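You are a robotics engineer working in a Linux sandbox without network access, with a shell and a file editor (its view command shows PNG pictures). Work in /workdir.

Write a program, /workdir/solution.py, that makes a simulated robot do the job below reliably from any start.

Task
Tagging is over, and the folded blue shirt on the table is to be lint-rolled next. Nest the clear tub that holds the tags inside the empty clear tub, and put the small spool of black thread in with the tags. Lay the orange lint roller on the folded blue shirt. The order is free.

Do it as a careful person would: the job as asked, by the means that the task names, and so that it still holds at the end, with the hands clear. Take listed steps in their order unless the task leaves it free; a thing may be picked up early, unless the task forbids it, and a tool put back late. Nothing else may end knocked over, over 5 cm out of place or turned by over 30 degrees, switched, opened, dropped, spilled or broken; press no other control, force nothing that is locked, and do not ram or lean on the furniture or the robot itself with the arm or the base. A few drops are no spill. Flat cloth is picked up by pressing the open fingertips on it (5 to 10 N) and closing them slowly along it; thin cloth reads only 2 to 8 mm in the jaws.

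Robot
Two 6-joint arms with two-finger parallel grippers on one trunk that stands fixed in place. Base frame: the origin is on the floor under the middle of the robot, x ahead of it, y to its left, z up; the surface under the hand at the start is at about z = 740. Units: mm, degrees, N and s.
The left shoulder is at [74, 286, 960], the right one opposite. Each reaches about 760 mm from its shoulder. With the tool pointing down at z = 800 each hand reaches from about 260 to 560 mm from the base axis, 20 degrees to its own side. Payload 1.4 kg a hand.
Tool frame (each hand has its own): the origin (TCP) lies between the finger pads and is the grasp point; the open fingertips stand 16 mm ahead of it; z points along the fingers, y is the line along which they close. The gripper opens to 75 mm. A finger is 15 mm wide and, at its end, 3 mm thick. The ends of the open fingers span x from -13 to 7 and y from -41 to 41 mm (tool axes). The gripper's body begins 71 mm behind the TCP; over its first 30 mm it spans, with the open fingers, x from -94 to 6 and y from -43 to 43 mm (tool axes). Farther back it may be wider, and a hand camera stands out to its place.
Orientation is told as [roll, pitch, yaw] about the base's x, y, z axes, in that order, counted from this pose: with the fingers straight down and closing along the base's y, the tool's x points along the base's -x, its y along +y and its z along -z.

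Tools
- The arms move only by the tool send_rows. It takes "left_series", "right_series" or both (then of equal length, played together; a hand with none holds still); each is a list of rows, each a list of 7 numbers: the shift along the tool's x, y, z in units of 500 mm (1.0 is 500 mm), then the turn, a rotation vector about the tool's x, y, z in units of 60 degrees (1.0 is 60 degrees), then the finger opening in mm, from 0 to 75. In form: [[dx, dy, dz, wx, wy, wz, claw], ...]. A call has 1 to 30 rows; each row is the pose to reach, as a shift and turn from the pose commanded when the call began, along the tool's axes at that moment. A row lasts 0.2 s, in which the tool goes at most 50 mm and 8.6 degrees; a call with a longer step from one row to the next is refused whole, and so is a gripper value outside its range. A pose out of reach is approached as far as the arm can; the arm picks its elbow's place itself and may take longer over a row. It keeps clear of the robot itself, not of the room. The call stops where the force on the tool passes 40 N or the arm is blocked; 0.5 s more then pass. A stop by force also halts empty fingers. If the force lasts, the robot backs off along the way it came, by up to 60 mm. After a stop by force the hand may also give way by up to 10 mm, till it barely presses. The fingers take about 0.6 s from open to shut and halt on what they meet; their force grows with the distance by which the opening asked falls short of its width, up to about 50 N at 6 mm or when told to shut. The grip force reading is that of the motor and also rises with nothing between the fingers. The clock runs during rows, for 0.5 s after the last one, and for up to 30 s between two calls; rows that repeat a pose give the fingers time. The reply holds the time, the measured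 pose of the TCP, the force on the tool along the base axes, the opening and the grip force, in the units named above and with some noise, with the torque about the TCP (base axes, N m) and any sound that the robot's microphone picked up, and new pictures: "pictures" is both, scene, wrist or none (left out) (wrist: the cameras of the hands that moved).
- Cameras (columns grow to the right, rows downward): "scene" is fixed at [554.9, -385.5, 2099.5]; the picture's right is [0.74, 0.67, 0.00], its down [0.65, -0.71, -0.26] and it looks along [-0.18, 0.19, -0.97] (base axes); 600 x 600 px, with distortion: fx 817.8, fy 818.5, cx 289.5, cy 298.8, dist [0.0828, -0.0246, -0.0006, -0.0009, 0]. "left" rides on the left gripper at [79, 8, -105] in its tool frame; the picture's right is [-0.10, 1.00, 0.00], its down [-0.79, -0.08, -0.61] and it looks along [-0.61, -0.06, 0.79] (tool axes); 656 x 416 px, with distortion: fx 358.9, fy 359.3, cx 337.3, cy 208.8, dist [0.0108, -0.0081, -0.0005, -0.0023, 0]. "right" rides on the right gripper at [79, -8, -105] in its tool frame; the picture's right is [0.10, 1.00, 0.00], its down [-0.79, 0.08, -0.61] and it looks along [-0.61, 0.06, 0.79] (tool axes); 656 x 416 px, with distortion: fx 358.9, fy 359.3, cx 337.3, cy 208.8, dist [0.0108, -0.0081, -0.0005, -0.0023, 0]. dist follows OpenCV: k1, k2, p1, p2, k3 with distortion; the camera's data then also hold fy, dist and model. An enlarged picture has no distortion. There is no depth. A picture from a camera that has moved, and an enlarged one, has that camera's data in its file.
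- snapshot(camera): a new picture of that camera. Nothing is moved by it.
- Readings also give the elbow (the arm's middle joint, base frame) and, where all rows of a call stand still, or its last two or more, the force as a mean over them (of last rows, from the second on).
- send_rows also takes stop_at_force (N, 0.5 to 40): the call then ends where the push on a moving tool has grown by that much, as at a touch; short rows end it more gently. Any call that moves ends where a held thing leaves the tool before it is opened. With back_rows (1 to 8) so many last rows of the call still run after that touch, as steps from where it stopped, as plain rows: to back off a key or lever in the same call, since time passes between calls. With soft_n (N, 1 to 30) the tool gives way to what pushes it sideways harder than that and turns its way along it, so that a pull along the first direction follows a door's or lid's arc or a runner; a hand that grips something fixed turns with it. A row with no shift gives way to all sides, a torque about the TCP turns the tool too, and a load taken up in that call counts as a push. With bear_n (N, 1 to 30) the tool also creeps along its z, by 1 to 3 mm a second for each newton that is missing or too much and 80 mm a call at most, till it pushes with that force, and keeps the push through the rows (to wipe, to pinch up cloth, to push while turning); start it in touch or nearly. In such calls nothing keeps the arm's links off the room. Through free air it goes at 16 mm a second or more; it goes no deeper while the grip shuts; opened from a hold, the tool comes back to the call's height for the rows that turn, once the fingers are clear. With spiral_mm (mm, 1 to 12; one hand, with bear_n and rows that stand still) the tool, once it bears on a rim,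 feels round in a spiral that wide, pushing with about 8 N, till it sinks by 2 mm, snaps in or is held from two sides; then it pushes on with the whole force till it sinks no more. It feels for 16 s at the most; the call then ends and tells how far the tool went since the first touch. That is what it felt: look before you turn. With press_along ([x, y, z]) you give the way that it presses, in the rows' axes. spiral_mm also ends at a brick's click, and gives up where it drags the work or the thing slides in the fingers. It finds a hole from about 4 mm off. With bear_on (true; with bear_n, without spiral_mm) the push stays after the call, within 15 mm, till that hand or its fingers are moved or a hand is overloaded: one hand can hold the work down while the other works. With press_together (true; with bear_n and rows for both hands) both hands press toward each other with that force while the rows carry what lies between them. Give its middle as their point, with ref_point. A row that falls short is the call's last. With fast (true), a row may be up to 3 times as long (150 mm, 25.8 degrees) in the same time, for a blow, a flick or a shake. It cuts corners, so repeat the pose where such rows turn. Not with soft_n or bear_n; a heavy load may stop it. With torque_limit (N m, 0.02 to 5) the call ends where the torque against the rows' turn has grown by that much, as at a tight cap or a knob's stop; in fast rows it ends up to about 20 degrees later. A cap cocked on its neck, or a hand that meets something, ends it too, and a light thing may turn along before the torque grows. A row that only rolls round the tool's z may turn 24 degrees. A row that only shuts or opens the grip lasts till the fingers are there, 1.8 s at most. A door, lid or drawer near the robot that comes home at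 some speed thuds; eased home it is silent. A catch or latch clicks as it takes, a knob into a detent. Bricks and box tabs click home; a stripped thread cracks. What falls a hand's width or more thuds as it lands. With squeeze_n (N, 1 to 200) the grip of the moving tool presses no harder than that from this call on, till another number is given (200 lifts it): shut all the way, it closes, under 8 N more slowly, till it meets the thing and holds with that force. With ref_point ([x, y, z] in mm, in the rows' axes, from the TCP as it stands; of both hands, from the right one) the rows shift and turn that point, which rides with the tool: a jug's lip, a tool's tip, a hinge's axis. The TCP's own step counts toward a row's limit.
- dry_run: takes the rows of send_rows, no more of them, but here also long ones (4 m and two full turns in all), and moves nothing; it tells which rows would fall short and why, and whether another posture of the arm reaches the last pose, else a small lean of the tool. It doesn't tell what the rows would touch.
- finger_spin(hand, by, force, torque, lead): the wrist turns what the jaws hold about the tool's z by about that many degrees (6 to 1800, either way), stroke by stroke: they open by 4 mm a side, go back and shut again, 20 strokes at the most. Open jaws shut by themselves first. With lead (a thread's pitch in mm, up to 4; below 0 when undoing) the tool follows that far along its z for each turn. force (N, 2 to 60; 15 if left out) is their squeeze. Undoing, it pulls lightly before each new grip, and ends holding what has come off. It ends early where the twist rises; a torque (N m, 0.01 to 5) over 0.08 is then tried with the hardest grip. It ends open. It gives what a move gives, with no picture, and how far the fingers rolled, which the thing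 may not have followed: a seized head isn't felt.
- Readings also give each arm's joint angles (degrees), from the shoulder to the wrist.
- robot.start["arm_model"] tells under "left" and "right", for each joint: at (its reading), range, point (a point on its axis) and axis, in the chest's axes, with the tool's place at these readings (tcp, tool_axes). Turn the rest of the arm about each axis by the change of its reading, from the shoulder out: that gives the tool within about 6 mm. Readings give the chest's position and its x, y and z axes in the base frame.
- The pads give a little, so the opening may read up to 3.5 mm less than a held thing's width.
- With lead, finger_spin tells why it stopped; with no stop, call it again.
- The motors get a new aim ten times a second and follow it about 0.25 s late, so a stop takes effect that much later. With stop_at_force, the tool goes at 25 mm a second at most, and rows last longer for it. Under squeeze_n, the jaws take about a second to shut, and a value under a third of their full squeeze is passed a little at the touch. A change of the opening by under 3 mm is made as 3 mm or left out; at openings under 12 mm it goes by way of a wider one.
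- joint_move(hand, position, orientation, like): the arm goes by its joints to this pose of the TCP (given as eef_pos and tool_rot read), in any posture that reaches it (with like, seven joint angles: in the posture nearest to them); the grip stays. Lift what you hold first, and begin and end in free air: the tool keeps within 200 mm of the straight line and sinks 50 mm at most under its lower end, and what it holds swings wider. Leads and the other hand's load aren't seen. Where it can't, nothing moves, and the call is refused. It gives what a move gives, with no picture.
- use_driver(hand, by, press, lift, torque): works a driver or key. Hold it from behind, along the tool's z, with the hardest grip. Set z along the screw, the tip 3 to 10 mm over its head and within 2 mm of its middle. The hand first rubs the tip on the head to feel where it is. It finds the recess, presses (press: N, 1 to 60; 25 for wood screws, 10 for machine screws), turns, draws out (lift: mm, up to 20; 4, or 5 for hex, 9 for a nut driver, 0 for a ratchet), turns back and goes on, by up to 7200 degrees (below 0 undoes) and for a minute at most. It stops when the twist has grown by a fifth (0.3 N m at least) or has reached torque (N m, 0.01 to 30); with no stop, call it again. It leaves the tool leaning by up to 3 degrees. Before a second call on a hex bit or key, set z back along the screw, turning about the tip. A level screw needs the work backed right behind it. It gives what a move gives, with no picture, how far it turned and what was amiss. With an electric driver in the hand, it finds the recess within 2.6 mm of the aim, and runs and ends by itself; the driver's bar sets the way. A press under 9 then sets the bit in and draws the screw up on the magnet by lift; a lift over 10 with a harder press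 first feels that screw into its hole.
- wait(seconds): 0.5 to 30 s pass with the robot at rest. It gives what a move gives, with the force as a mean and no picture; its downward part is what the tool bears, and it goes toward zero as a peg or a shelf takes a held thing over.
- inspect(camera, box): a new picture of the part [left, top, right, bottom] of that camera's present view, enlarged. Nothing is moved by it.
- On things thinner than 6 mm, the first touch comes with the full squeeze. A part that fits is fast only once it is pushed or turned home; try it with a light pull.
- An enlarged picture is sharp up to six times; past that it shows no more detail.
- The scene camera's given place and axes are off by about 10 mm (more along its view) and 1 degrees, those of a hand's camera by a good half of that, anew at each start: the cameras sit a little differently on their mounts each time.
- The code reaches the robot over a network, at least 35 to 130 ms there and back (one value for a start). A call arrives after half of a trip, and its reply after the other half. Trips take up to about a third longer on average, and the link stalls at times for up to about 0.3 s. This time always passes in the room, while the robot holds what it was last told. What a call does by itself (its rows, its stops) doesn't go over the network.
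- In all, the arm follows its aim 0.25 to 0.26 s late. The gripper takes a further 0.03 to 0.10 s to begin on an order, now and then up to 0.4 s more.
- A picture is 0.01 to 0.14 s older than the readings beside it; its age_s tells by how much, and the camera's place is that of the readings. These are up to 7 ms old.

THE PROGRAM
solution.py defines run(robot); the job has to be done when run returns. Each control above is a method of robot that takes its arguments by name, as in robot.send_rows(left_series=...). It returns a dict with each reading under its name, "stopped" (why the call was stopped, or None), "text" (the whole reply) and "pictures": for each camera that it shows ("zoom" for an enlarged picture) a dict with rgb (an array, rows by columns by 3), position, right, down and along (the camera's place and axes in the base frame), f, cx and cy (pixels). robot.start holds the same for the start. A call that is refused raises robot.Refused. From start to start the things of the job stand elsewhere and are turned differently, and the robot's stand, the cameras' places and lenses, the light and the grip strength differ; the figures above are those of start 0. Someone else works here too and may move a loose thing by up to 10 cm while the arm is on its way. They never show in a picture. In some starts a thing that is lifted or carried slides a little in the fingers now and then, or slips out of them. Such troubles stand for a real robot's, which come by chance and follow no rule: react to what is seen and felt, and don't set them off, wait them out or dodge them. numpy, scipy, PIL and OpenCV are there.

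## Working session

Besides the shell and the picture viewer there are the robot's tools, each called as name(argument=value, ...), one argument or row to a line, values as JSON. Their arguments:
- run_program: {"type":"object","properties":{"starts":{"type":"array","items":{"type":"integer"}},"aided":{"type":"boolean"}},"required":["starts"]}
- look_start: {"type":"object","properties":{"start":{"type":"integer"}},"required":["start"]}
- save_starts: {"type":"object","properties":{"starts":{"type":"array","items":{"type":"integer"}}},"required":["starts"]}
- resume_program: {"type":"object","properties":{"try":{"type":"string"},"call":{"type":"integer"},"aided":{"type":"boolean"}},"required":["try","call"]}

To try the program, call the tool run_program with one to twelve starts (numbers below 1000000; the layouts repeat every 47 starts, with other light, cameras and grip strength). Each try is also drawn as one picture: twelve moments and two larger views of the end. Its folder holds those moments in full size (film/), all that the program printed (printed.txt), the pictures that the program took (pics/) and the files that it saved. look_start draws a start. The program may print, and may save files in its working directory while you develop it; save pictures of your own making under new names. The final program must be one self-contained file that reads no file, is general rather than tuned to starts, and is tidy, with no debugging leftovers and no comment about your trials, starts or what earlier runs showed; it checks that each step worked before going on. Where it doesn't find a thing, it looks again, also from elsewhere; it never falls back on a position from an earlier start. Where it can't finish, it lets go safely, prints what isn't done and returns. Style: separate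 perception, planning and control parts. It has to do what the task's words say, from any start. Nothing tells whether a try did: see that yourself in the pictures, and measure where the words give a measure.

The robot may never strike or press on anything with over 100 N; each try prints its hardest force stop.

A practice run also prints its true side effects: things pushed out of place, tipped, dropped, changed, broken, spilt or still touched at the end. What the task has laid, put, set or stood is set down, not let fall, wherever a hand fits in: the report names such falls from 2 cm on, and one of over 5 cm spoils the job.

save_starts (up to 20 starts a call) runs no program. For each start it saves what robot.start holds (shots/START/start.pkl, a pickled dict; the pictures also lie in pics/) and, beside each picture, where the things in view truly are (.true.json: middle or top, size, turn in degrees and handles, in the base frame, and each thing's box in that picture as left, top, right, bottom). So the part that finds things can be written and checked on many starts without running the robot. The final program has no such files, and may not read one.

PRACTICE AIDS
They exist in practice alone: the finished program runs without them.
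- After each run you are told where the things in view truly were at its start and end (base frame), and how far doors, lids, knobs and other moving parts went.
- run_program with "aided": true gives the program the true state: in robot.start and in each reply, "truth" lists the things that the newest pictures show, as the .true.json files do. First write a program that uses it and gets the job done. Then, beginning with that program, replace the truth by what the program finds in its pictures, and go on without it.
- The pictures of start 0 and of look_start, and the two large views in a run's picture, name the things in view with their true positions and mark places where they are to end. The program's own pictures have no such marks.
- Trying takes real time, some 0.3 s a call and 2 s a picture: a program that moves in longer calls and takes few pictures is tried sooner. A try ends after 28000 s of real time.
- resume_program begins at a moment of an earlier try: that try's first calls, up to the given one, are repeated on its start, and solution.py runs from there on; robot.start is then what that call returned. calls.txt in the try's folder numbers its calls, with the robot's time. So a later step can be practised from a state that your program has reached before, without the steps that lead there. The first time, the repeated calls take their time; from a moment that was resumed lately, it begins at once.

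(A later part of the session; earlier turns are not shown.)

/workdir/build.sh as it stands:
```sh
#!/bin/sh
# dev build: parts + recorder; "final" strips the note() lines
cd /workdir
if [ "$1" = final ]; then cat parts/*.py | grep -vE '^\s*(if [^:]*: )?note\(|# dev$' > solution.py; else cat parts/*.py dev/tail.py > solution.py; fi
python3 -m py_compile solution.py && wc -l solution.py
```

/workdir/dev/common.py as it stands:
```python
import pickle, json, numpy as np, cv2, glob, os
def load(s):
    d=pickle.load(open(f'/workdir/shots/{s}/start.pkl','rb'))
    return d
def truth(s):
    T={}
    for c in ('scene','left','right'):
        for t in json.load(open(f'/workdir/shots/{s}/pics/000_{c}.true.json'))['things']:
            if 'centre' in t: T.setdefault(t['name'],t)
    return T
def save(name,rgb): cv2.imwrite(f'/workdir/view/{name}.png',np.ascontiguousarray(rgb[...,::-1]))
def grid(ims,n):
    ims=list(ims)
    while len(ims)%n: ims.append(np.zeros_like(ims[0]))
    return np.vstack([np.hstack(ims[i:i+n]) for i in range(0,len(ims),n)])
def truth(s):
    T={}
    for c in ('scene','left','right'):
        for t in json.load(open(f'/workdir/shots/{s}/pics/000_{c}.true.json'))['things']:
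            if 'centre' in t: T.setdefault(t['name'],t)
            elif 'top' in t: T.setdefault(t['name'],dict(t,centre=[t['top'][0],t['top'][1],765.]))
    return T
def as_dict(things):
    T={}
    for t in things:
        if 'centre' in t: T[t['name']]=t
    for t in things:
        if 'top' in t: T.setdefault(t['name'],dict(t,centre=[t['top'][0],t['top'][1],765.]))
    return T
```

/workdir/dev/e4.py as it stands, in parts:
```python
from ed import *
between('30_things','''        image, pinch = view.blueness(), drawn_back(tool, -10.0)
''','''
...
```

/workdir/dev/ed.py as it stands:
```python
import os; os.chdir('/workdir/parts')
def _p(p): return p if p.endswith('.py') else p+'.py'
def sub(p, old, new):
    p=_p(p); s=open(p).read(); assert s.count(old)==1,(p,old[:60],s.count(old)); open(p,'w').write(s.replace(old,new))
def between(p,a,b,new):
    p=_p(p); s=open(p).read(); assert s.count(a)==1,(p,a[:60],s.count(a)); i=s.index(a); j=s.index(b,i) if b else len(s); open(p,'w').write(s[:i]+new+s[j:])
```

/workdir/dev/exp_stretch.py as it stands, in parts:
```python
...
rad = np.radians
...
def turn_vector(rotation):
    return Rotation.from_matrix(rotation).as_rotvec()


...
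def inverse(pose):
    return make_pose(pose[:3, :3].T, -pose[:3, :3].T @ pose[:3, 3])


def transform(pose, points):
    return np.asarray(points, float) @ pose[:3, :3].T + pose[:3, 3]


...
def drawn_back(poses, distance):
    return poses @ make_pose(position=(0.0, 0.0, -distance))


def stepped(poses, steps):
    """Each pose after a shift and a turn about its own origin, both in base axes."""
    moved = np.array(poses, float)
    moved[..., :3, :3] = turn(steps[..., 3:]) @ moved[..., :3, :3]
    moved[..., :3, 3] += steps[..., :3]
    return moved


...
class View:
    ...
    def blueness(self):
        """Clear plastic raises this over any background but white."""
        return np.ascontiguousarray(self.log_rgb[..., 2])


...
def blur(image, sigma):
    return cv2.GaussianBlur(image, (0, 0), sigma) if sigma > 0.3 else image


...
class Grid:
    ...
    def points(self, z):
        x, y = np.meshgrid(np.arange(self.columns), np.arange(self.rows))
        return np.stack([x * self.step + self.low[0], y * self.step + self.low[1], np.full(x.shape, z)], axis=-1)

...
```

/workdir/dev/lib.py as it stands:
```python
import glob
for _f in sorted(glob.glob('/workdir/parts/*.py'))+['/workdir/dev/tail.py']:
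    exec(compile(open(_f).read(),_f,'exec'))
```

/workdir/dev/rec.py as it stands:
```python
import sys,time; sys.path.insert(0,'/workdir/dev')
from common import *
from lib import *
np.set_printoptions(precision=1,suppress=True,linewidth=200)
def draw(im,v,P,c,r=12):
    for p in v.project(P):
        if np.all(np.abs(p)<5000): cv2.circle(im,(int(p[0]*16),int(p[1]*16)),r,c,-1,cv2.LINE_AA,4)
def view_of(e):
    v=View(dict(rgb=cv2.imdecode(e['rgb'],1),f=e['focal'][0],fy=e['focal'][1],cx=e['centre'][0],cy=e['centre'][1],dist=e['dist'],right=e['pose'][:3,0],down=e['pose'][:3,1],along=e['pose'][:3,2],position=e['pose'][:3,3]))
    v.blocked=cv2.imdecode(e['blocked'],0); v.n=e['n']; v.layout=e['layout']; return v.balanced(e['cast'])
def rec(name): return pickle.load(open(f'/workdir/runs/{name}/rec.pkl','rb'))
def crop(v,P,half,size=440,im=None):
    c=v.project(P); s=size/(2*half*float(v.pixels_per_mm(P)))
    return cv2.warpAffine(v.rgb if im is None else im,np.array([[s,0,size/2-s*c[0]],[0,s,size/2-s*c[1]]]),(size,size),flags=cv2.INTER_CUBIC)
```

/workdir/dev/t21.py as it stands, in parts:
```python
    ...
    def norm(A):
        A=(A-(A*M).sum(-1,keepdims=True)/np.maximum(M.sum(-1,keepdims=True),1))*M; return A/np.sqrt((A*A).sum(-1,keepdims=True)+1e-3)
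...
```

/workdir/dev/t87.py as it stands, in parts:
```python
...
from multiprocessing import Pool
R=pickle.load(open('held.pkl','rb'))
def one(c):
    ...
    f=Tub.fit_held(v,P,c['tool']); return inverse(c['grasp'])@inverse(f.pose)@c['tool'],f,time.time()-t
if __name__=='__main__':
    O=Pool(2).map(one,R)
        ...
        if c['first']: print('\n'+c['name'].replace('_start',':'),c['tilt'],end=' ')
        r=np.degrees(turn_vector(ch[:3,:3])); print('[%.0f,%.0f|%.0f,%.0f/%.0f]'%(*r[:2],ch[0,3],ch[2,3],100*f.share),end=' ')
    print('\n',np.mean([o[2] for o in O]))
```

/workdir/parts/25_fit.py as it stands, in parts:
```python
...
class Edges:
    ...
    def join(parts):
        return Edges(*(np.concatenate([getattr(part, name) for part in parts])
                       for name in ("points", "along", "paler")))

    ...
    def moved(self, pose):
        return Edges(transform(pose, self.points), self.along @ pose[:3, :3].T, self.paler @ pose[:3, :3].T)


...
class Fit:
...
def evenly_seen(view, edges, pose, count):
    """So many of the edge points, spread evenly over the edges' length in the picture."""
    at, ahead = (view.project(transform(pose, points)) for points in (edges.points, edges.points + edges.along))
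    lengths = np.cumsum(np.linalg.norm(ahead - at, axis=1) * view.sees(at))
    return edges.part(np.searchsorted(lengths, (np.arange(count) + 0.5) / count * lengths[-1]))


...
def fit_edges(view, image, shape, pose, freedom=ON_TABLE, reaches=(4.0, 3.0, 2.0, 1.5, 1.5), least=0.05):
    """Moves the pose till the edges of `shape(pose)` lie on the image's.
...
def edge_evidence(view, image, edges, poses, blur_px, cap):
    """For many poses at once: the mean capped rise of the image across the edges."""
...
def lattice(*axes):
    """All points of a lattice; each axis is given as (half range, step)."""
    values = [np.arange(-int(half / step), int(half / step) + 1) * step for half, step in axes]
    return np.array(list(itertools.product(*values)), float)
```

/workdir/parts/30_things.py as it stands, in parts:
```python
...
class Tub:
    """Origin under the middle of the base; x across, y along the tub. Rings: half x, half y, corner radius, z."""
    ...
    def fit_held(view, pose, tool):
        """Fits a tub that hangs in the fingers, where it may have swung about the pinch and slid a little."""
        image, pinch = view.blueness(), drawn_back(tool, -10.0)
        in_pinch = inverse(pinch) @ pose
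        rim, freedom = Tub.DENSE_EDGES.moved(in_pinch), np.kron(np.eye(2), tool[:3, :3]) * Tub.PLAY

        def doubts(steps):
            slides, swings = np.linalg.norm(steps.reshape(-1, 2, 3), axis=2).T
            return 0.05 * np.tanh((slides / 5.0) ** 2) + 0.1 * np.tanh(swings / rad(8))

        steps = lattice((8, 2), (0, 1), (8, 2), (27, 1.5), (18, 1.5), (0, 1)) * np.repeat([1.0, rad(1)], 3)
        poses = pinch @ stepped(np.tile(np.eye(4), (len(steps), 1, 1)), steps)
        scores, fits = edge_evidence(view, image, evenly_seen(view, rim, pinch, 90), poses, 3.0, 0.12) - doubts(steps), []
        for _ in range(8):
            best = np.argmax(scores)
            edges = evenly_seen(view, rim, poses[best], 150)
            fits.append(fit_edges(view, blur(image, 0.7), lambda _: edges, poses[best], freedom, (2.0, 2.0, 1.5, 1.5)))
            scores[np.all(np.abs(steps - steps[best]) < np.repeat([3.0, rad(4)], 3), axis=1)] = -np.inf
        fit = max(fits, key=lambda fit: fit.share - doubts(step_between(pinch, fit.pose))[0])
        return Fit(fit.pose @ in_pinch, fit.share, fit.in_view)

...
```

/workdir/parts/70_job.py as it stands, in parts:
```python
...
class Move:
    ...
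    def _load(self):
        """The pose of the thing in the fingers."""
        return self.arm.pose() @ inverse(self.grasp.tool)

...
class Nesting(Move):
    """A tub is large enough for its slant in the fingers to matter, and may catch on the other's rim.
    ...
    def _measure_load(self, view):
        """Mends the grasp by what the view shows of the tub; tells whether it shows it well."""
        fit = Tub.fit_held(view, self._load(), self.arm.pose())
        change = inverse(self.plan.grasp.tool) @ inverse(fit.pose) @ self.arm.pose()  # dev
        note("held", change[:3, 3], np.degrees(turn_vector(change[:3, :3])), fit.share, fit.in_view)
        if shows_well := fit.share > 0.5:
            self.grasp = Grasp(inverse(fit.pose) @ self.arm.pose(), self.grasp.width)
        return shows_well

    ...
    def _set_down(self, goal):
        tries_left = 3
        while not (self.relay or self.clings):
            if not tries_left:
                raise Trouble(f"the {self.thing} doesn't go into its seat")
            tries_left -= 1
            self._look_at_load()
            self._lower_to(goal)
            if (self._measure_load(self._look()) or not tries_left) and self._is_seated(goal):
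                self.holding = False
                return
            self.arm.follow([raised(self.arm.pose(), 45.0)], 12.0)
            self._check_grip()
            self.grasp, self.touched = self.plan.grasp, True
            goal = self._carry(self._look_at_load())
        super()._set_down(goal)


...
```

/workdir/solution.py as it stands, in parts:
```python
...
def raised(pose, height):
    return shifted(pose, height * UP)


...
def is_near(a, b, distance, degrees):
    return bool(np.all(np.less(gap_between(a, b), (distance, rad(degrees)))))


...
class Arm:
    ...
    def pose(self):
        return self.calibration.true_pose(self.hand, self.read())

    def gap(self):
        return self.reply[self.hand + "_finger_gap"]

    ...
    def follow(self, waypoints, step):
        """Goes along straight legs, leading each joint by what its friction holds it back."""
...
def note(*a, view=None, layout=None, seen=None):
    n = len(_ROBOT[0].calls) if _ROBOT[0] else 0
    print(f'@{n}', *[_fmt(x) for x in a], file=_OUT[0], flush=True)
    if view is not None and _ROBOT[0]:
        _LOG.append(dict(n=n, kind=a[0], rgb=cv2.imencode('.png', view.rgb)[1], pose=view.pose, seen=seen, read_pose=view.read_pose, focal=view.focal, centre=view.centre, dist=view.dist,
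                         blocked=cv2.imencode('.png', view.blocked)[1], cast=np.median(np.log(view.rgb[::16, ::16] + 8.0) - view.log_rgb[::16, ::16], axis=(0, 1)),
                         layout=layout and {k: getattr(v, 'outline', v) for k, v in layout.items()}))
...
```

```bash
cd /workdir/dev; cat > e5.py <<'E'
from ed import *
between('30_things','''        image, pinch = view.blueness(), drawn_back(tool, -10.0)
''','''        return Fit(fit.pose @ in_pinch''','''        image, pinch = view.blueness(), drawn_back(tool, -10.0)
        in_pinch, step = inverse(pinch) @ pose, np.zeros(6)
        for offsets, blur_px in ((lattice((6, 2), (0, 1), (6, 2), (27, 1.5), (18, 1.5), (0, 1)), 3.0),
                                 (lattice((1, 1), (1, 1), (1, 1), (1, 0.5), (1, 0.5), (2, 1)), 2.0)):
            edges = evenly_seen(view, Tub.DENSE_EDGES.moved(in_pinch), pinch @ stepped(np.eye(4), step), 150)
            steps = step + np.hstack([offsets[:, :3], rad(offsets[:, 3:])])
            poses = pinch @ stepped(np.tile(np.eye(4), (len(steps), 1, 1)), steps)
            slides, swings = np.linalg.norm(steps.reshape(-1, 2, 3), axis=2).T
            doubts = 0.06 * np.tanh((slides / 5.5) ** 2) + 0.1 * np.tanh(swings / rad(8))
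            best = np.argmax(edge_evidence(view, image, edges, poses, blur_px, 0.12) - doubts)
            step = steps[best]
        freedom = np.kron(np.eye(2), tool[:3, :3]) * Tub.PLAY
        fit = fit_edges(view, blur(image, 0.7), lambda _: edges, poses[best], freedom, (2.0, 1.5, 1.5))
''')
E
python3 e5.py; cd ..; ./build.sh; cd dev; cat > t88.py <<'E'
# as in the program: each fit starts from the one before
from rec import *
from multiprocessing import Pool
R=pickle.load(open('held.pkl','rb')); G=[]
for c in R:
    if c['first']: G.append([])
    G[-1].append(c)
def one(g):
    grasp=g[0]['grasp']; s=g[0]['name'].replace('_start',':')+' %.0f '%g[0]['tilt']
    for c in g:
        f=Tub.fit_held(view_of(c['e']),c['tool']@inverse(grasp),c['tool']); grasp=inverse(f.pose)@c['tool']; ch=inverse(c['grasp'])@grasp
        s+='[%.0f,%.0f|%.0f,%.0f/%.0f] '%(*np.degrees(turn_vector(ch[:3,:3]))[:2],ch[0,3],ch[2,3],100*f.share)
    return s
if __name__=='__main__': print('\n'.join(Pool(2).map(one,[g for g in G if len(g)>1],1)))
E
python3 t88.py
```

```text
2643 solution.py
020:17 34 [-0,-0|1,1/88] [1,-0|1,3/84] [1,-0|0,4/81] [1,-0|-0,5/81] 
020:24 20 [-0,0|1,0/94] [0,0|3,-1/97] [-0,0|3,-2/98] [-0,0|3,-2/95] 
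020:25 13 [-0,0|2,1/86] [0,-0|3,2/87] [1,-0|3,3/89] [1,0|3,2/82] 
020:27 13 [0,-0|2,1/89] [0,-0|2,1/89] [1,-0|1,1/87] [-1,-3|3,-1/92] 
020:28 15 [-0,-1|-2,-1/85] [-0,-1|-2,-1/85] [0,-1|-2,-1/87] [-0,-1|-1,-2/93] 
020:6 15 [-0,-1|0,-1/69] [-0,-1|1,-1/73] [-2,-1|-1,0/73] [-1,-1|-2,1/75] 
021:29 20 [-0,0|2,1/89] [-1,-0|4,1/95] [-1,0|3,1/85] [1,0|2,-2/91] 
023:30 30 [1,1|-0,1/90] [1,2|-0,0/96] [1,2|-0,-0/94] [0,2|-1,0/94] 
023:32 27 [0,-1|0,-0/91] [3,3|-4,-1/92] [3,3|-4,-1/91] [5,3|-4,-3/90] [6,3|-4,-3/94] [6,3|-4,-2/97] [9,5|-5,-4/93] [9,5|-5,-3/97] [9,5|-5,-3/95] [12,7|-5,-7/94] [13,7|-5,-5/97] [8,7|-5,-3/95] [8,7|-6,-2/97] 
023:32 27 [0,-0|1,-0/97] [1,-0|1,1/93] [1,-0|-0,3/91] [1,-0|-0,2/85] 
023:37 14 [-1,-0|-3,-1/88] [-1,0|-4,-1/90] [-1,0|-3,-2/95] [-1,-8|-2,1/89] [-1,-8|-3,1/90] [-1,-8|-4,2/90] [-2,-8|-4,1/93] [-2,-8|-5,3/89] 
023:39 15 [0,2|-1,2/78] [-1,2|0,2/83] [-1,1|5,1/88] [-1,1|5,0/89] 
024:50 13 [1,-1|0,0/90] [1,-1|1,-1/90] [1,-1|1,-1/93] [1,-1|0,-2/95] 
024:51 13 [-1,-0|1,-0/90] [2,2|3,-0/80] [1,2|3,-1/83] [1,3|2,-1/82] 
024:54 15 [1,1|1,2/92] [1,1|2,2/93] [0,1|2,2/95] [0,1|1,2/84] 
024:56 42 [-0,-1|0,2/74] [1,0|-2,1/72] [1,0|-2,1/73] [0,0|-2,0/73] 
024:57 15 [-1,1|1,-0/75] [-0,1|-0,-1/87] [-0,1|1,-2/88] [-1,0|1,-1/92] 
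024:61 42 [-0,0|-1,-4/64] [0,-1|-1,-3/74] [0,-1|-1,-2/63] [0,-1|-2,-1/67] 
024:73 15 [1,-1|-1,1/92] [1,-1|-1,0/87] [1,-1|-1,1/88] [1,-1|-1,0/88] 
024:85 42 [-0,-1|-3,-1/74] [0,-1|-3,-0/78] [0,-1|-3,-0/75] [-2,1|-3,1/70] [-0,1|-3,1/76] [-0,1|-3,1/69] 
```

```bash
cd /workdir/dev; cat > e6.py <<'E'
from ed import *
sub('70_job','''        fit = Tub.fit_held(view, self._load(), self.arm.pose())
''','''        if is_near(self.grasp.tool, self.plan.grasp.tool, 4.5, 3.0):
            self.grasp = self.plan.grasp
        fit = Tub.fit_held(view, self._load(), self.arm.pose())
''')
sub('70_job','''            self.grasp, self.touched = self.plan.grasp, True
''','''            self.touched = True
''')
E
python3 e6.py; cd ..; ./build.sh; sed -n '/^class Nesting/,/^class Laying/p' parts/70_job.py
cat > dev/exp_cling.py <<'E'

# EXPERIMENT: the first descent is too deep and slanted, and is judged not seated
_lower0, _seated0, _done = Nesting._lower_to, Nesting._is_seated, []
def _lower_bad(self, goal):
    _lower0(self, goal)
    if not _done:
        self.arm.follow([raised(self.arm.pose(), -9.0)], 4.0)
        note("PRESSED", self.arm.gap(), self.arm.reply[self.arm.hand + "_ft_force"])
def _seated_bad(self, goal):
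    ok = _seated0(self, goal) and bool(_done); _done.append(1); return ok
Nesting._lower_to, Nesting._is_seated = _lower_bad, _seated_bad
E
cat dev/exp_cling.py >> solution.py
```

```text
2645 solution.py
class Nesting(Move):
    """A tub is large enough for its slant in the fingers to matter, and may catch on the other's rim.

    Once the two have touched, the empty tub may cling to the load; if it is gone from its place, both are put there.
    """

    def __init__(self, job, step, thing):
        super().__init__(job, step, thing)
        self.scouts = set()
        self.touched = self.clings = False

    def _choose(self):
        """Each arm first looks at the goal with its hand empty, to learn its own error there."""
        super()._choose()
        if not self.relay and self.arm not in self.scouts and gap_between(self.start, self.plan.goal)[0] > 100.0:
            self.scouts.add(self.arm)
            if attempt(self._hover, self.plan.goal):
                view = self._look()
                if self.arm.is_calibrated():
                    self._is_in_place([view], self.step.target)
                self._choose()

    def _take(self):
        super()._take()
        self.touched = clearance(transform(self.start, BODIES[self.thing]), self._planner().target) < 5.0

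    def _views_of_target(self, tool, view):
        return itertools.islice(super()._views_of_target(tool, view), 2 if self.touched else None)

    def _note_unseen(self, name):
        self.clings = self.touched
        if not self.clings:
            super()._note_unseen(name)

    def _measure_load(self, view):
        """Mends the grasp by what the view shows of the tub; tells whether it shows it well."""
        if is_near(self.grasp.tool, self.plan.grasp.tool, 4.5, 3.0):
            self.grasp = self.plan.grasp
        fit = Tub.fit_held(view, self._load(), self.arm.pose())
        change = inverse(self.plan.grasp.tool) @ inverse(fit.pose) @ self.arm.pose()  # dev
        note("held", change[:3, 3], np.degrees(turn_vector(change[:3, :3])), fit.share, fit.in_view)
        if shows_well := fit.share > 0.5:
            self.grasp = Grasp(inverse(fit.pose) @ self.arm.pose(), self.grasp.width)
        return shows_well

    def _check_lift(self):
        """A tub that has swung far in the fingers at once is put back before it falls."""
        if not is_near(self.grasp.tool, self.plan.grasp.tool, 20.0, 18.0):
            self.grasp = self.plan.grasp
            super()._set_down(self.start)
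            raise Trouble(f"the {self.thing} hangs badly in the fingers")

    def _is_seated(self, goal):
        note("seated", step_between(goal, self._load())[:3], np.degrees(tilt_of(self._load())))
        return self._load()[2, 3] < goal[2, 3] + 4.5 and tilt_of(self._load()) < rad(5.0)

    def _set_down(self, goal):
        tries_left = 3
        while not (self.relay or self.clings):
            if not tries_left:
                raise Trouble(f"the {self.thing} doesn't go into its seat")
            tries_left -= 1
            self._look_at_load()
            self._lower_to(goal)
            if (self._measure_load(self._look()) or not tries_left) and self._is_seated(goal):
                self.holding = False
                return
            self.arm.follow([raised(self.arm.pose(), 45.0)], 12.0)
            self._check_grip()
            self.touched = True
            goal = self._carry(self._look_at_load())
        super()._set_down(goal)


class Laying(Move):
```

run_program(
  starts=[85,61,66],
)

```text
start 85: the program ran to its end; ended at 322 s after 221 calls; force stops 0; side effects: spare tub was pushed out of place; picture: runs/025_start85/film.png
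truly, at the start (base frame, mm): tag tub middle [466.0, -179.0, 765.0], turned -86.0 degrees; lower plastic tub top [538.0, 119.0, 742.0], turned -148.0 degrees; thread spool middle [321.0, -188.0, 761.0], turned -37.0 degrees; tag tub top [466.0, -179.0, 742.0], turned -86.0 degrees; lint roller middle [704.0, -174.0, 763.0], turned 97.0 degrees; folded blue shirt middle [453.0, -531.0, 742.0], its own corners [[560.0, -487.0, 741.0], [568.0, -539.0, 741.0], [534.0, -443.0, 742.0], [558.0, -588.0, 743.0]], 30% lying open; length of tag string middle [406.0, -189.0, 744.0]; tag string middle [419.0, -154.0, 746.0]; strung black hang tag middle [443.0, -181.0, 747.0], turned -1.0 degrees; bare black tag card middle [455.0, -191.0, 743.0], turned -86.0 degrees; bare black tag card middle [461.0, -191.0, 745.0], turned -86.0 degrees; strung brown hang tag middle [477.0, -178.0, 747.0], turned 179.0 degrees; bare black tag card middle [484.0, -189.0, 746.0], turned -87.0 degrees; tag string middle [505.0, -208.0, 748.0]; hank of tag string middle [520.0, -166.0, 753.0]; lower plastic tub middle [538.0, 119.0, 765.0], turned -148.0 degrees
truly, at the end (base frame, mm): tag tub middle [570.0, 40.0, 781.0], turned -138.0 degrees; lower plastic tub top [572.0, 40.0, 742.0], turned -138.0 degrees; thread spool middle [619.0, 14.0, 778.0], turned 6.0 degrees; tag tub top [570.0, 40.0, 758.0], turned -138.0 degrees; lint roller middle [455.0, -533.0, 765.0], turned 90.0 degrees; folded blue shirt middle [453.0, -531.0, 742.0], its own corners [[559.0, -487.0, 741.0], [567.0, -539.0, 741.0], [534.0, -443.0, 742.0], [557.0, -588.0, 743.0]], 30% lying open; sticky roll middle [369.0, -534.0, 767.0], turned to -11.1 degrees (shut 0.0, open 360.0); shirt button middle [399.0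, -539.0, 744.0], turned -81.0 degrees; shirt button middle [496.0, -524.0, 746.0], turned -81.0 degrees
truly, parts that move: sticky roll turns from 0 (shut) to 360 (open) degrees: -5.9 at the start, -11.1 to 6.1 on the way, -11.1 at the end
Trouble: the tag tub doesn't go into its seat.
The job is done.
real 1004 s, cpu 122 s

start 61: the program ran to its end; ended at 222 s after 148 calls; force stops 0; side effects: none; picture: runs/025_start61/film.png
truly, at the start (base frame, mm): tag tub middle [452.0, -128.0, 765.0], turned -90.0 degrees; lower plastic tub top [552.0, 172.0, 742.0], turned -164.0 degrees; thread spool middle [519.0, -264.0, 761.0], turned 108.0 degrees; tag tub top [452.0, -128.0, 742.0], turned -90.0 degrees; lint roller middle [715.0, -98.0, 763.0], turned -165.0 degrees; folded blue shirt middle [503.0, -531.0, 742.0], its own corners [[610.0, -487.0, 741.0], [618.0, -539.0, 741.0], [584.0, -443.0, 742.0], [608.0, -588.0, 743.0]], 30% lying open; tag string middle [407.0, -99.0, 746.0]; length of tag string middle [392.0, -133.0, 744.0]; strung black hang tag middle [429.0, -128.0, 747.0], turned -5.0 degrees; bare black tag card middle [440.0, -140.0, 743.0], turned -90.0 degrees; bare black tag card middle [446.0, -140.0, 745.0], turned -90.0 degrees; bare black tag card middle [469.0, -140.0, 746.0], turned -91.0 degrees; strung brown hang tag middle [463.0, -128.0, 747.0], turned 175.0 degrees; tag string middle [489.0, -160.0, 748.0]; hank of tag string middle [507.0, -119.0, 753.0]; lower plastic tub middle [552.0, 172.0, 765.0], turned -164.0 degrees
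truly, at the end (base frame, mm): tag tub middle [552.0, 166.0, 781.0], turned 15.0 degrees; thread spool middle [551.0, 164.0, 785.0], turned -147.0 degrees; tag tub top [552.0, 166.0, 758.0], turned 15.0 degrees; lint roller middle [515.0, -529.0, 765.0], turned 117.0 degrees; folded blue shirt middle [502.0, -530.0, 742.0], its own corners [[609.0, -488.0, 741.0], [617.0, -540.0, 741.0], [584.0, -444.0, 742.0], [605.0, -589.0, 743.0]], 29% lying open; sticky roll middle [439.0, -568.0, 766.0], turned to 1.4 degrees (shut 0.0, open 360.0); shirt button middle [449.0, -536.0, 744.0], turned -83.0 degrees
truly, parts that move: sticky roll turns from 0 (shut) to 360 (open) degrees: -5.9 at the start, -5.9 to 7.8 on the way, 1.4 at the end
The job is done.
real 591 s, cpu 90 s

start 66: the program ran to its end; ended at 201 s after 146 calls; force stops 0; side effects: none; picture: runs/025_start66/film.png
truly, at the start (base frame, mm): tag tub middle [411.0, -168.0, 765.0], turned 179.0 degrees; lower plastic tub top [405.0, 65.0, 742.0], turned -6.0 degrees; thread spool middle [314.0, -208.0, 761.0], turned 11.0 degrees; tag tub top [411.0, -168.0, 742.0], turned 179.0 degrees; lint roller middle [629.0, -147.0, 763.0], turned 176.0 degrees; folded blue shirt middle [453.0, -531.0, 742.0], its own corners [[560.0, -487.0, 741.0], [568.0, -539.0, 741.0], [534.0, -443.0, 742.0], [558.0, -588.0, 743.0]], 30% lying open; tag string middle [379.0, -205.0, 748.0]; hank of tag string middle [419.0, -223.0, 753.0]; lower plastic tub middle [405.0, 65.0, 765.0], turned -6.0 degrees; bare black tag card middle [399.0, -185.0, 746.0], turned 178.0 degrees; bare black tag card middle [399.0, -187.0, 745.0], turned -179.0 degrees; strung brown hang tag middle [411.0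, -179.0, 747.0], turned 84.0 degrees; bare black tag card middle [400.0, -156.0, 743.0], turned 179.0 degrees; strung black hang tag middle [411.0, -146.0, 747.0], turned -96.0 degrees; length of tag string middle [407.0, -108.0, 744.0]; tag string middle [440.0, -124.0, 746.0]
truly, at the end (base frame, mm): tag tub middle [401.0, 57.0, 781.0], turned 173.0 degrees; lower plastic tub top [400.0, 59.0, 742.0], turned -7.0 degrees; thread spool middle [391.0, 59.0, 785.0], turned 7.0 degrees; tag tub top [401.0, 57.0, 758.0], turned 173.0 degrees; lint roller middle [454.0, -527.0, 766.0], turned 107.0 degrees; folded blue shirt middle [453.0, -531.0, 742.0], its own corners [[560.0, -487.0, 741.0], [568.0, -539.0, 741.0], [534.0, -443.0, 742.0], [558.0, -588.0, 743.0]], 30% lying open; sticky roll middle [372.0, -552.0, 767.0], turned to -16.9 degrees (shut 0.0, open 360.0); shirt button middle [400.0, -539.0, 744.0], turned -81.0 degrees
truly, parts that move: sticky roll turns from 0 (shut) to 360 (open) degrees: -5.9 at the start, -18.2 to -5.9 on the way, -16.9 at the end
The job is done.
real 520 s, cpu 89 s
```

```bash
cd /workdir; ./build.sh; grep -vE "  move|^@[0-9]+ (spool|roller|handle|sight|platform|height|look|lay) " runs/025_start85/log.txt | sed -n '/plan tag/,/plan roller/p' | cut -c1-200
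```

```text
2645 solution.py
@48 plan tag tub left Nesting False 4.3 5.5 tilt 41.7 [436.8 -145.0 788.3] [518.5 95.0 760.5] (822.0 862.0 865.0 865.0 865.0)
@52 confirm empty tub [-0.7 -0.2 0.0] 0.00 0.90 0.62
@52 plan tag tub left Nesting False 4.3 5.5 tilt 41.7 [436.8 -145.0 788.3] [517.9 94.8 760.5] (822.0 862.0 865.0 865.0 865.0)
@56 confirm tag tub [-0.7 -2.5 0.0] 0.00 0.87 0.56
@60 confirm tag tub [0.5 -0.0 0.0] 0.50 0.83 0.54
@64 gap 5.1 (-2.60 3.4 1.40)
@65 gap 5.1 (-0.20 -0.60 -2.60)
@67 held [-1.3 -0.7 1.1] [-0.5 -0.5 -1.0] 0.78 0.98
@68 gap 5.1 (-7.9 0.40 -1.30)
@68 lookout [-150.0 30.0 12.0]
@72 held [-3.7 -0.5 -1.4] [-1.0 -1.1 -1.0] 0.62 0.95
@72 confirm empty tub [0.2 -0.7 0.0] 0.00 0.84 0.67
@73 gap 5.1 (-6.6 0.50 -1.20)
@75 held [-3.9 -1.2 -1.5] [-0.7 -0.8 -0.4] 0.68 0.97
@79 down [-0.4 -0.5 -4.1] 5.1 (1.90 -0.60 1.00)
@80 PRESSED 5.1 (-5.6 0.20 3.4)
@82 held [-4.1 -0.3 -1.2] [-1.5 -1.2 -0.8] 0.65 0.97
@82 seated [-1.6 0.6 -5.7] 0.43
@83 gap 5.1 (1.60 0.10 -2.30)
@85 held [-2.2 0.9 6.3] [-4.0 2.1 -2.2] 0.66 0.92
@86 gap 5.1 (10.1 -0.50 0.50)
@86 lookout [-150.0 0.0 12.0]
@90 held [-2.0 1.4 6.9] [-4.4 2.3 -2.4] 0.63 0.94
@90 confirm empty tub [-3.6 -0.1 0.0] 0.00 0.87 0.65
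@91 gap 5.1 (-9.7 0.80 -1.40)
@93 held [-1.2 1.2 6.6] [-3.8 2.4 -2.6] 0.62 0.97
@95 down [0.7 -4.8 5.0] 5.1 (-7.9 1.20 2.90)
@96 down [1.6 -2.8 3.1] 5.1 (-8.2 0.30 2.80)
@98 held [0.7 1.2 15.7] [-6.0 5.3 -4.0] 0.73 0.87
@98 seated [0.8 0.8 12.3] 4.9
@99 gap 5.1 (1.20 -0.80 -2.20)
@101 held [-0.3 0.1 15.1] [-5.0 4.6 -3.1] 0.63 0.97
@102 gap 5.1 (7.2 0.10 1.20)
@102 lookout [-150.0 0.0 12.0]
@106 held [-2.3 -0.5 14.0] [-4.3 4.2 -1.1] 0.62 0.92
@106 confirm empty tub [-3.3 -8.0 0.0] 1.50 0.86 0.58
@107 gap 5.1 (-4.5 -0.80 -1.50)
@109 held [-2.7 -0.6 12.0] [-4.1 3.5 -1.0] 0.62 0.98
@112 down [3.2 -3.5 8.8] 5.1 (0.50 -0.30 4.3)
@113 down [2.1 -5.0 6.0] 5.1 (1.10 0.80 4.5)
@115 held [0.5 0.3 18.7] [-6.5 6.2 -2.8] 0.66 0.94
@115 seated [1.5 -3.9 13.9] 5.2
@116 gap 5.1 (1.30 0.20 -2.80)
@118 held [-0.4 1.0 16.5] [-6.1 5.6 -2.8] 0.66 0.93
@119 gap 5.1 (3.0 0.40 1.30)
@119 lookout [-150.0 0.0 12.0]
@123 held [-0.6 1.4 17.0] [-6.3 5.9 -2.0] 0.60 0.94
@123 confirm empty tub [-5.2 -10.4 0.0] 1.00 0.87 0.58
@124 gap 5.1 (-12.8 1.60 -0.20)
@125 gap 5.1 (-4.7 5.5 0.40)
@127 down [10.4 -13.4 18.4] 5.1 (2.60 -3.0 4.9)
@128 down [12.6 -12.6 15.9] 5.1 (-2.80 2.80 5.0)
@132 TROUBLE the tag tub doesn't go into its seat
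@141 tubs (((empty tub) [556.5 15.0] 0.94 1.00) ((tag tub) [466.5 -197.5] 0.93 0.88) ((empty tub tag tub) [465.5 -196.5] 0.85 0.88) ((empty tub tag tub) [211.0 -748.5] 0.71 0.31))
@141 layout {empty tub: [575.8 43.6 740.0], tag tub: [485.6 -168.8 740.0], spool: [507.4 -127.5 769.2], roller: [619.4 -179.0 740.0], shirt: [439.3 -559.9]} (True False False)
@141 plan tag tub right Nesting False 2.20 5.5 tilt 20.5 [474.5 -257.0 789.8] [556.5 15.0 760.5] (865.0 867.0 867.0 867.0)
@145 confirm empty tub [-1.5 0.6 0.0] 0.00 0.94 0.67
@145 plan tag tub right Nesting False 1.91 5.5 tilt 20.5 [474.5 -257.0 789.8] [555.6 14.3 760.5] (865.0 867.0 867.0 867.0)
@149 confirm tag tub [0.6 0.4 0.0] 0.00 0.91 0.46
@153 confirm tag tub [-0.5 -3.5 0.0] 0.00 0.89 0.44
@157 gap 5.1 (0.80 -0.50 2.20)
@158 gap 5.1 (-0.20 -0.40 -3.6)
@160 held [-2.8 -0.7 -1.2] [-0.6 -2.1 0.9] 0.91 0.97
@161 gap 5.1 (-6.9 -5.6 -1.80)
@161 lookout [-30.0 60.0 12.0]
@165 held [-3.4 -0.9 -3.9] [0.1 -1.8 0.2] 1.00 0.96
@165 confirm empty tub [-0.6 3.1 0.0] 0.50 0.96 0.33
@166 gap 5.1 (7.6 6.0 -0.80)
@168 held [-4.0 -0.8 -2.6] [-0.2 -1.8 0.4] 1.00 0.96
@170 down [-1.6 0.9 -3.0] 5.1 (2.30 1.00 2.50)
@172 held [-5.3 -0.7 -1.4] [-0.7 -1.7 0.3] 0.93 0.98
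@172 seated [-3.1 1.2 -3.0] 0.55
@185 tubs (((tag tub) [553.0 16.5] 0.87 1.00) ((empty tub tag tub) [551.5 16.5] 0.92 0.98) ((empty tub tag tub) [211.0 -750.0] 0.72 0.31))
@185 pair [551.0 16.3 753.5] 1.25 0.93 1.00 [552.0 16.3] 0.94 0.98
@185 layout {empty tub: [570.8 45.1 740.0], tag tub: [570.8 45.1 756.0], spool: [619.5 19.8 778.0], roller: [619.7 -180.9 740.0], shirt: [439.3 -559.9]} (True True False)
@185 plan roller right Laying False 6.8 5.0 tilt 40.0 [649.9 -257.7 779.2] [354.3 -559.9 744.0] (831.0 831.0 831.0 831.0 831.0 831.0 831.0)
```

```bash
cd /workdir/dev; python3 heldset.py; cat > t89.py <<'E'
from rec import *
R=pickle.load(open('held.pkl','rb')); ims=[]; grasp=None
for c in R:
    if c['name']=='025_start85' and c['n']<130:
        if grasp is None or is_near(grasp,c['grasp'],4.5,3.): grasp=c['grasp']
        v=view_of(c['e']); im=v.rgb.copy(); f=Tub.fit_held(v,c['tool']@inverse(grasp),c['tool']); grasp=inverse(f.pose)@c['tool']; ch=inverse(c['grasp'])@grasp
        f0=Tub.fit_held(v,c['tool']@inverse(c['grasp']),c['tool']); ch0=inverse(c['grasp'])@inverse(f0.pose)@c['tool']
        print(c['n'],ch[:3,3],'%.2f'%f.share,ch0[:3,3],np.degrees(turn_vector(ch0[:3,:3])),'%.2f'%f0.share)
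        draw(im,v,transform(f.pose,Tub.DENSE_EDGES.points[::3]),(0,255,0),14); cv2.putText(im,'%d'%c['n'],(400,25),0,.6,(255,255,255),2)
        if c['n'] in (75,85,98,123): ims.append(im)
save('a',grid(ims,2))
E
python3 t89.py
```

```text
137
67 [-1.2 -1.1  0.4] 0.77 [-1.2 -1.1  0.4] [-0.8 -0.7 -1. ] 0.77
72 [-4.  -1.  -0.5] 0.62 [-4.  -1.  -0.5] [-1.1 -0.9 -0.8] 0.62
75 [-3.9 -1.1 -0.6] 0.67 [-3.9 -1.1 -0.6] [-0.9 -0.9 -0.7] 0.67
82 [-4.1 -1.1 -0.6] 0.63 [-4.1 -1.1 -0.6] [-0.7 -1.  -0.6] 0.63
85 [-3.8 -1.1 -0.6] 0.60 [-3.8 -1.1 -0.6] [-0.9 -0.9 -0.8] 0.60
90 [-4.1 -1.1 -1. ] 0.66 [-4.1 -1.1 -1. ] [-1.1 -1.  -0.4] 0.66
93 [-4.1 -1.  -0.5] 0.64 [-4.1 -1.  -0.5] [-1.2 -1.  -0.7] 0.64
98 [-4.  -0.7 -1.3] 0.64 [-4.  -0.7 -1.3] [-2.  -1.  -0.8] 0.64
101 [-3.  -0.6 -0.6] 0.55 [-3.  -0.6 -0.6] [-4.8 10.9 -0.4] 0.55
106 [-4.  -0.8 -0.7] 0.62 [-3.8 -0.8 -1.5] [-1.  -0.8 -0.9] 0.65
109 [-4.  -1.2 -1.4] 0.67 [-4.  -1.2 -1.4] [-0.8 -0.7 -0.4] 0.67
115 [-4.1 -0.5 -1.3] 0.64 [-4.1 -0.5 -1.3] [-2.8 -0.6 -0.9] 0.64
118 [-4.2 -0.9 -0.9] 0.63 [-4.  -0.4 -1.3] [-1.8 -0.4 -1.1] 0.64
123 [-4.2 -1.4 -0.9] 0.76 [-4.2 -1.4 -0.9] [-0.6 -0.1 -0.4] 0.76
```

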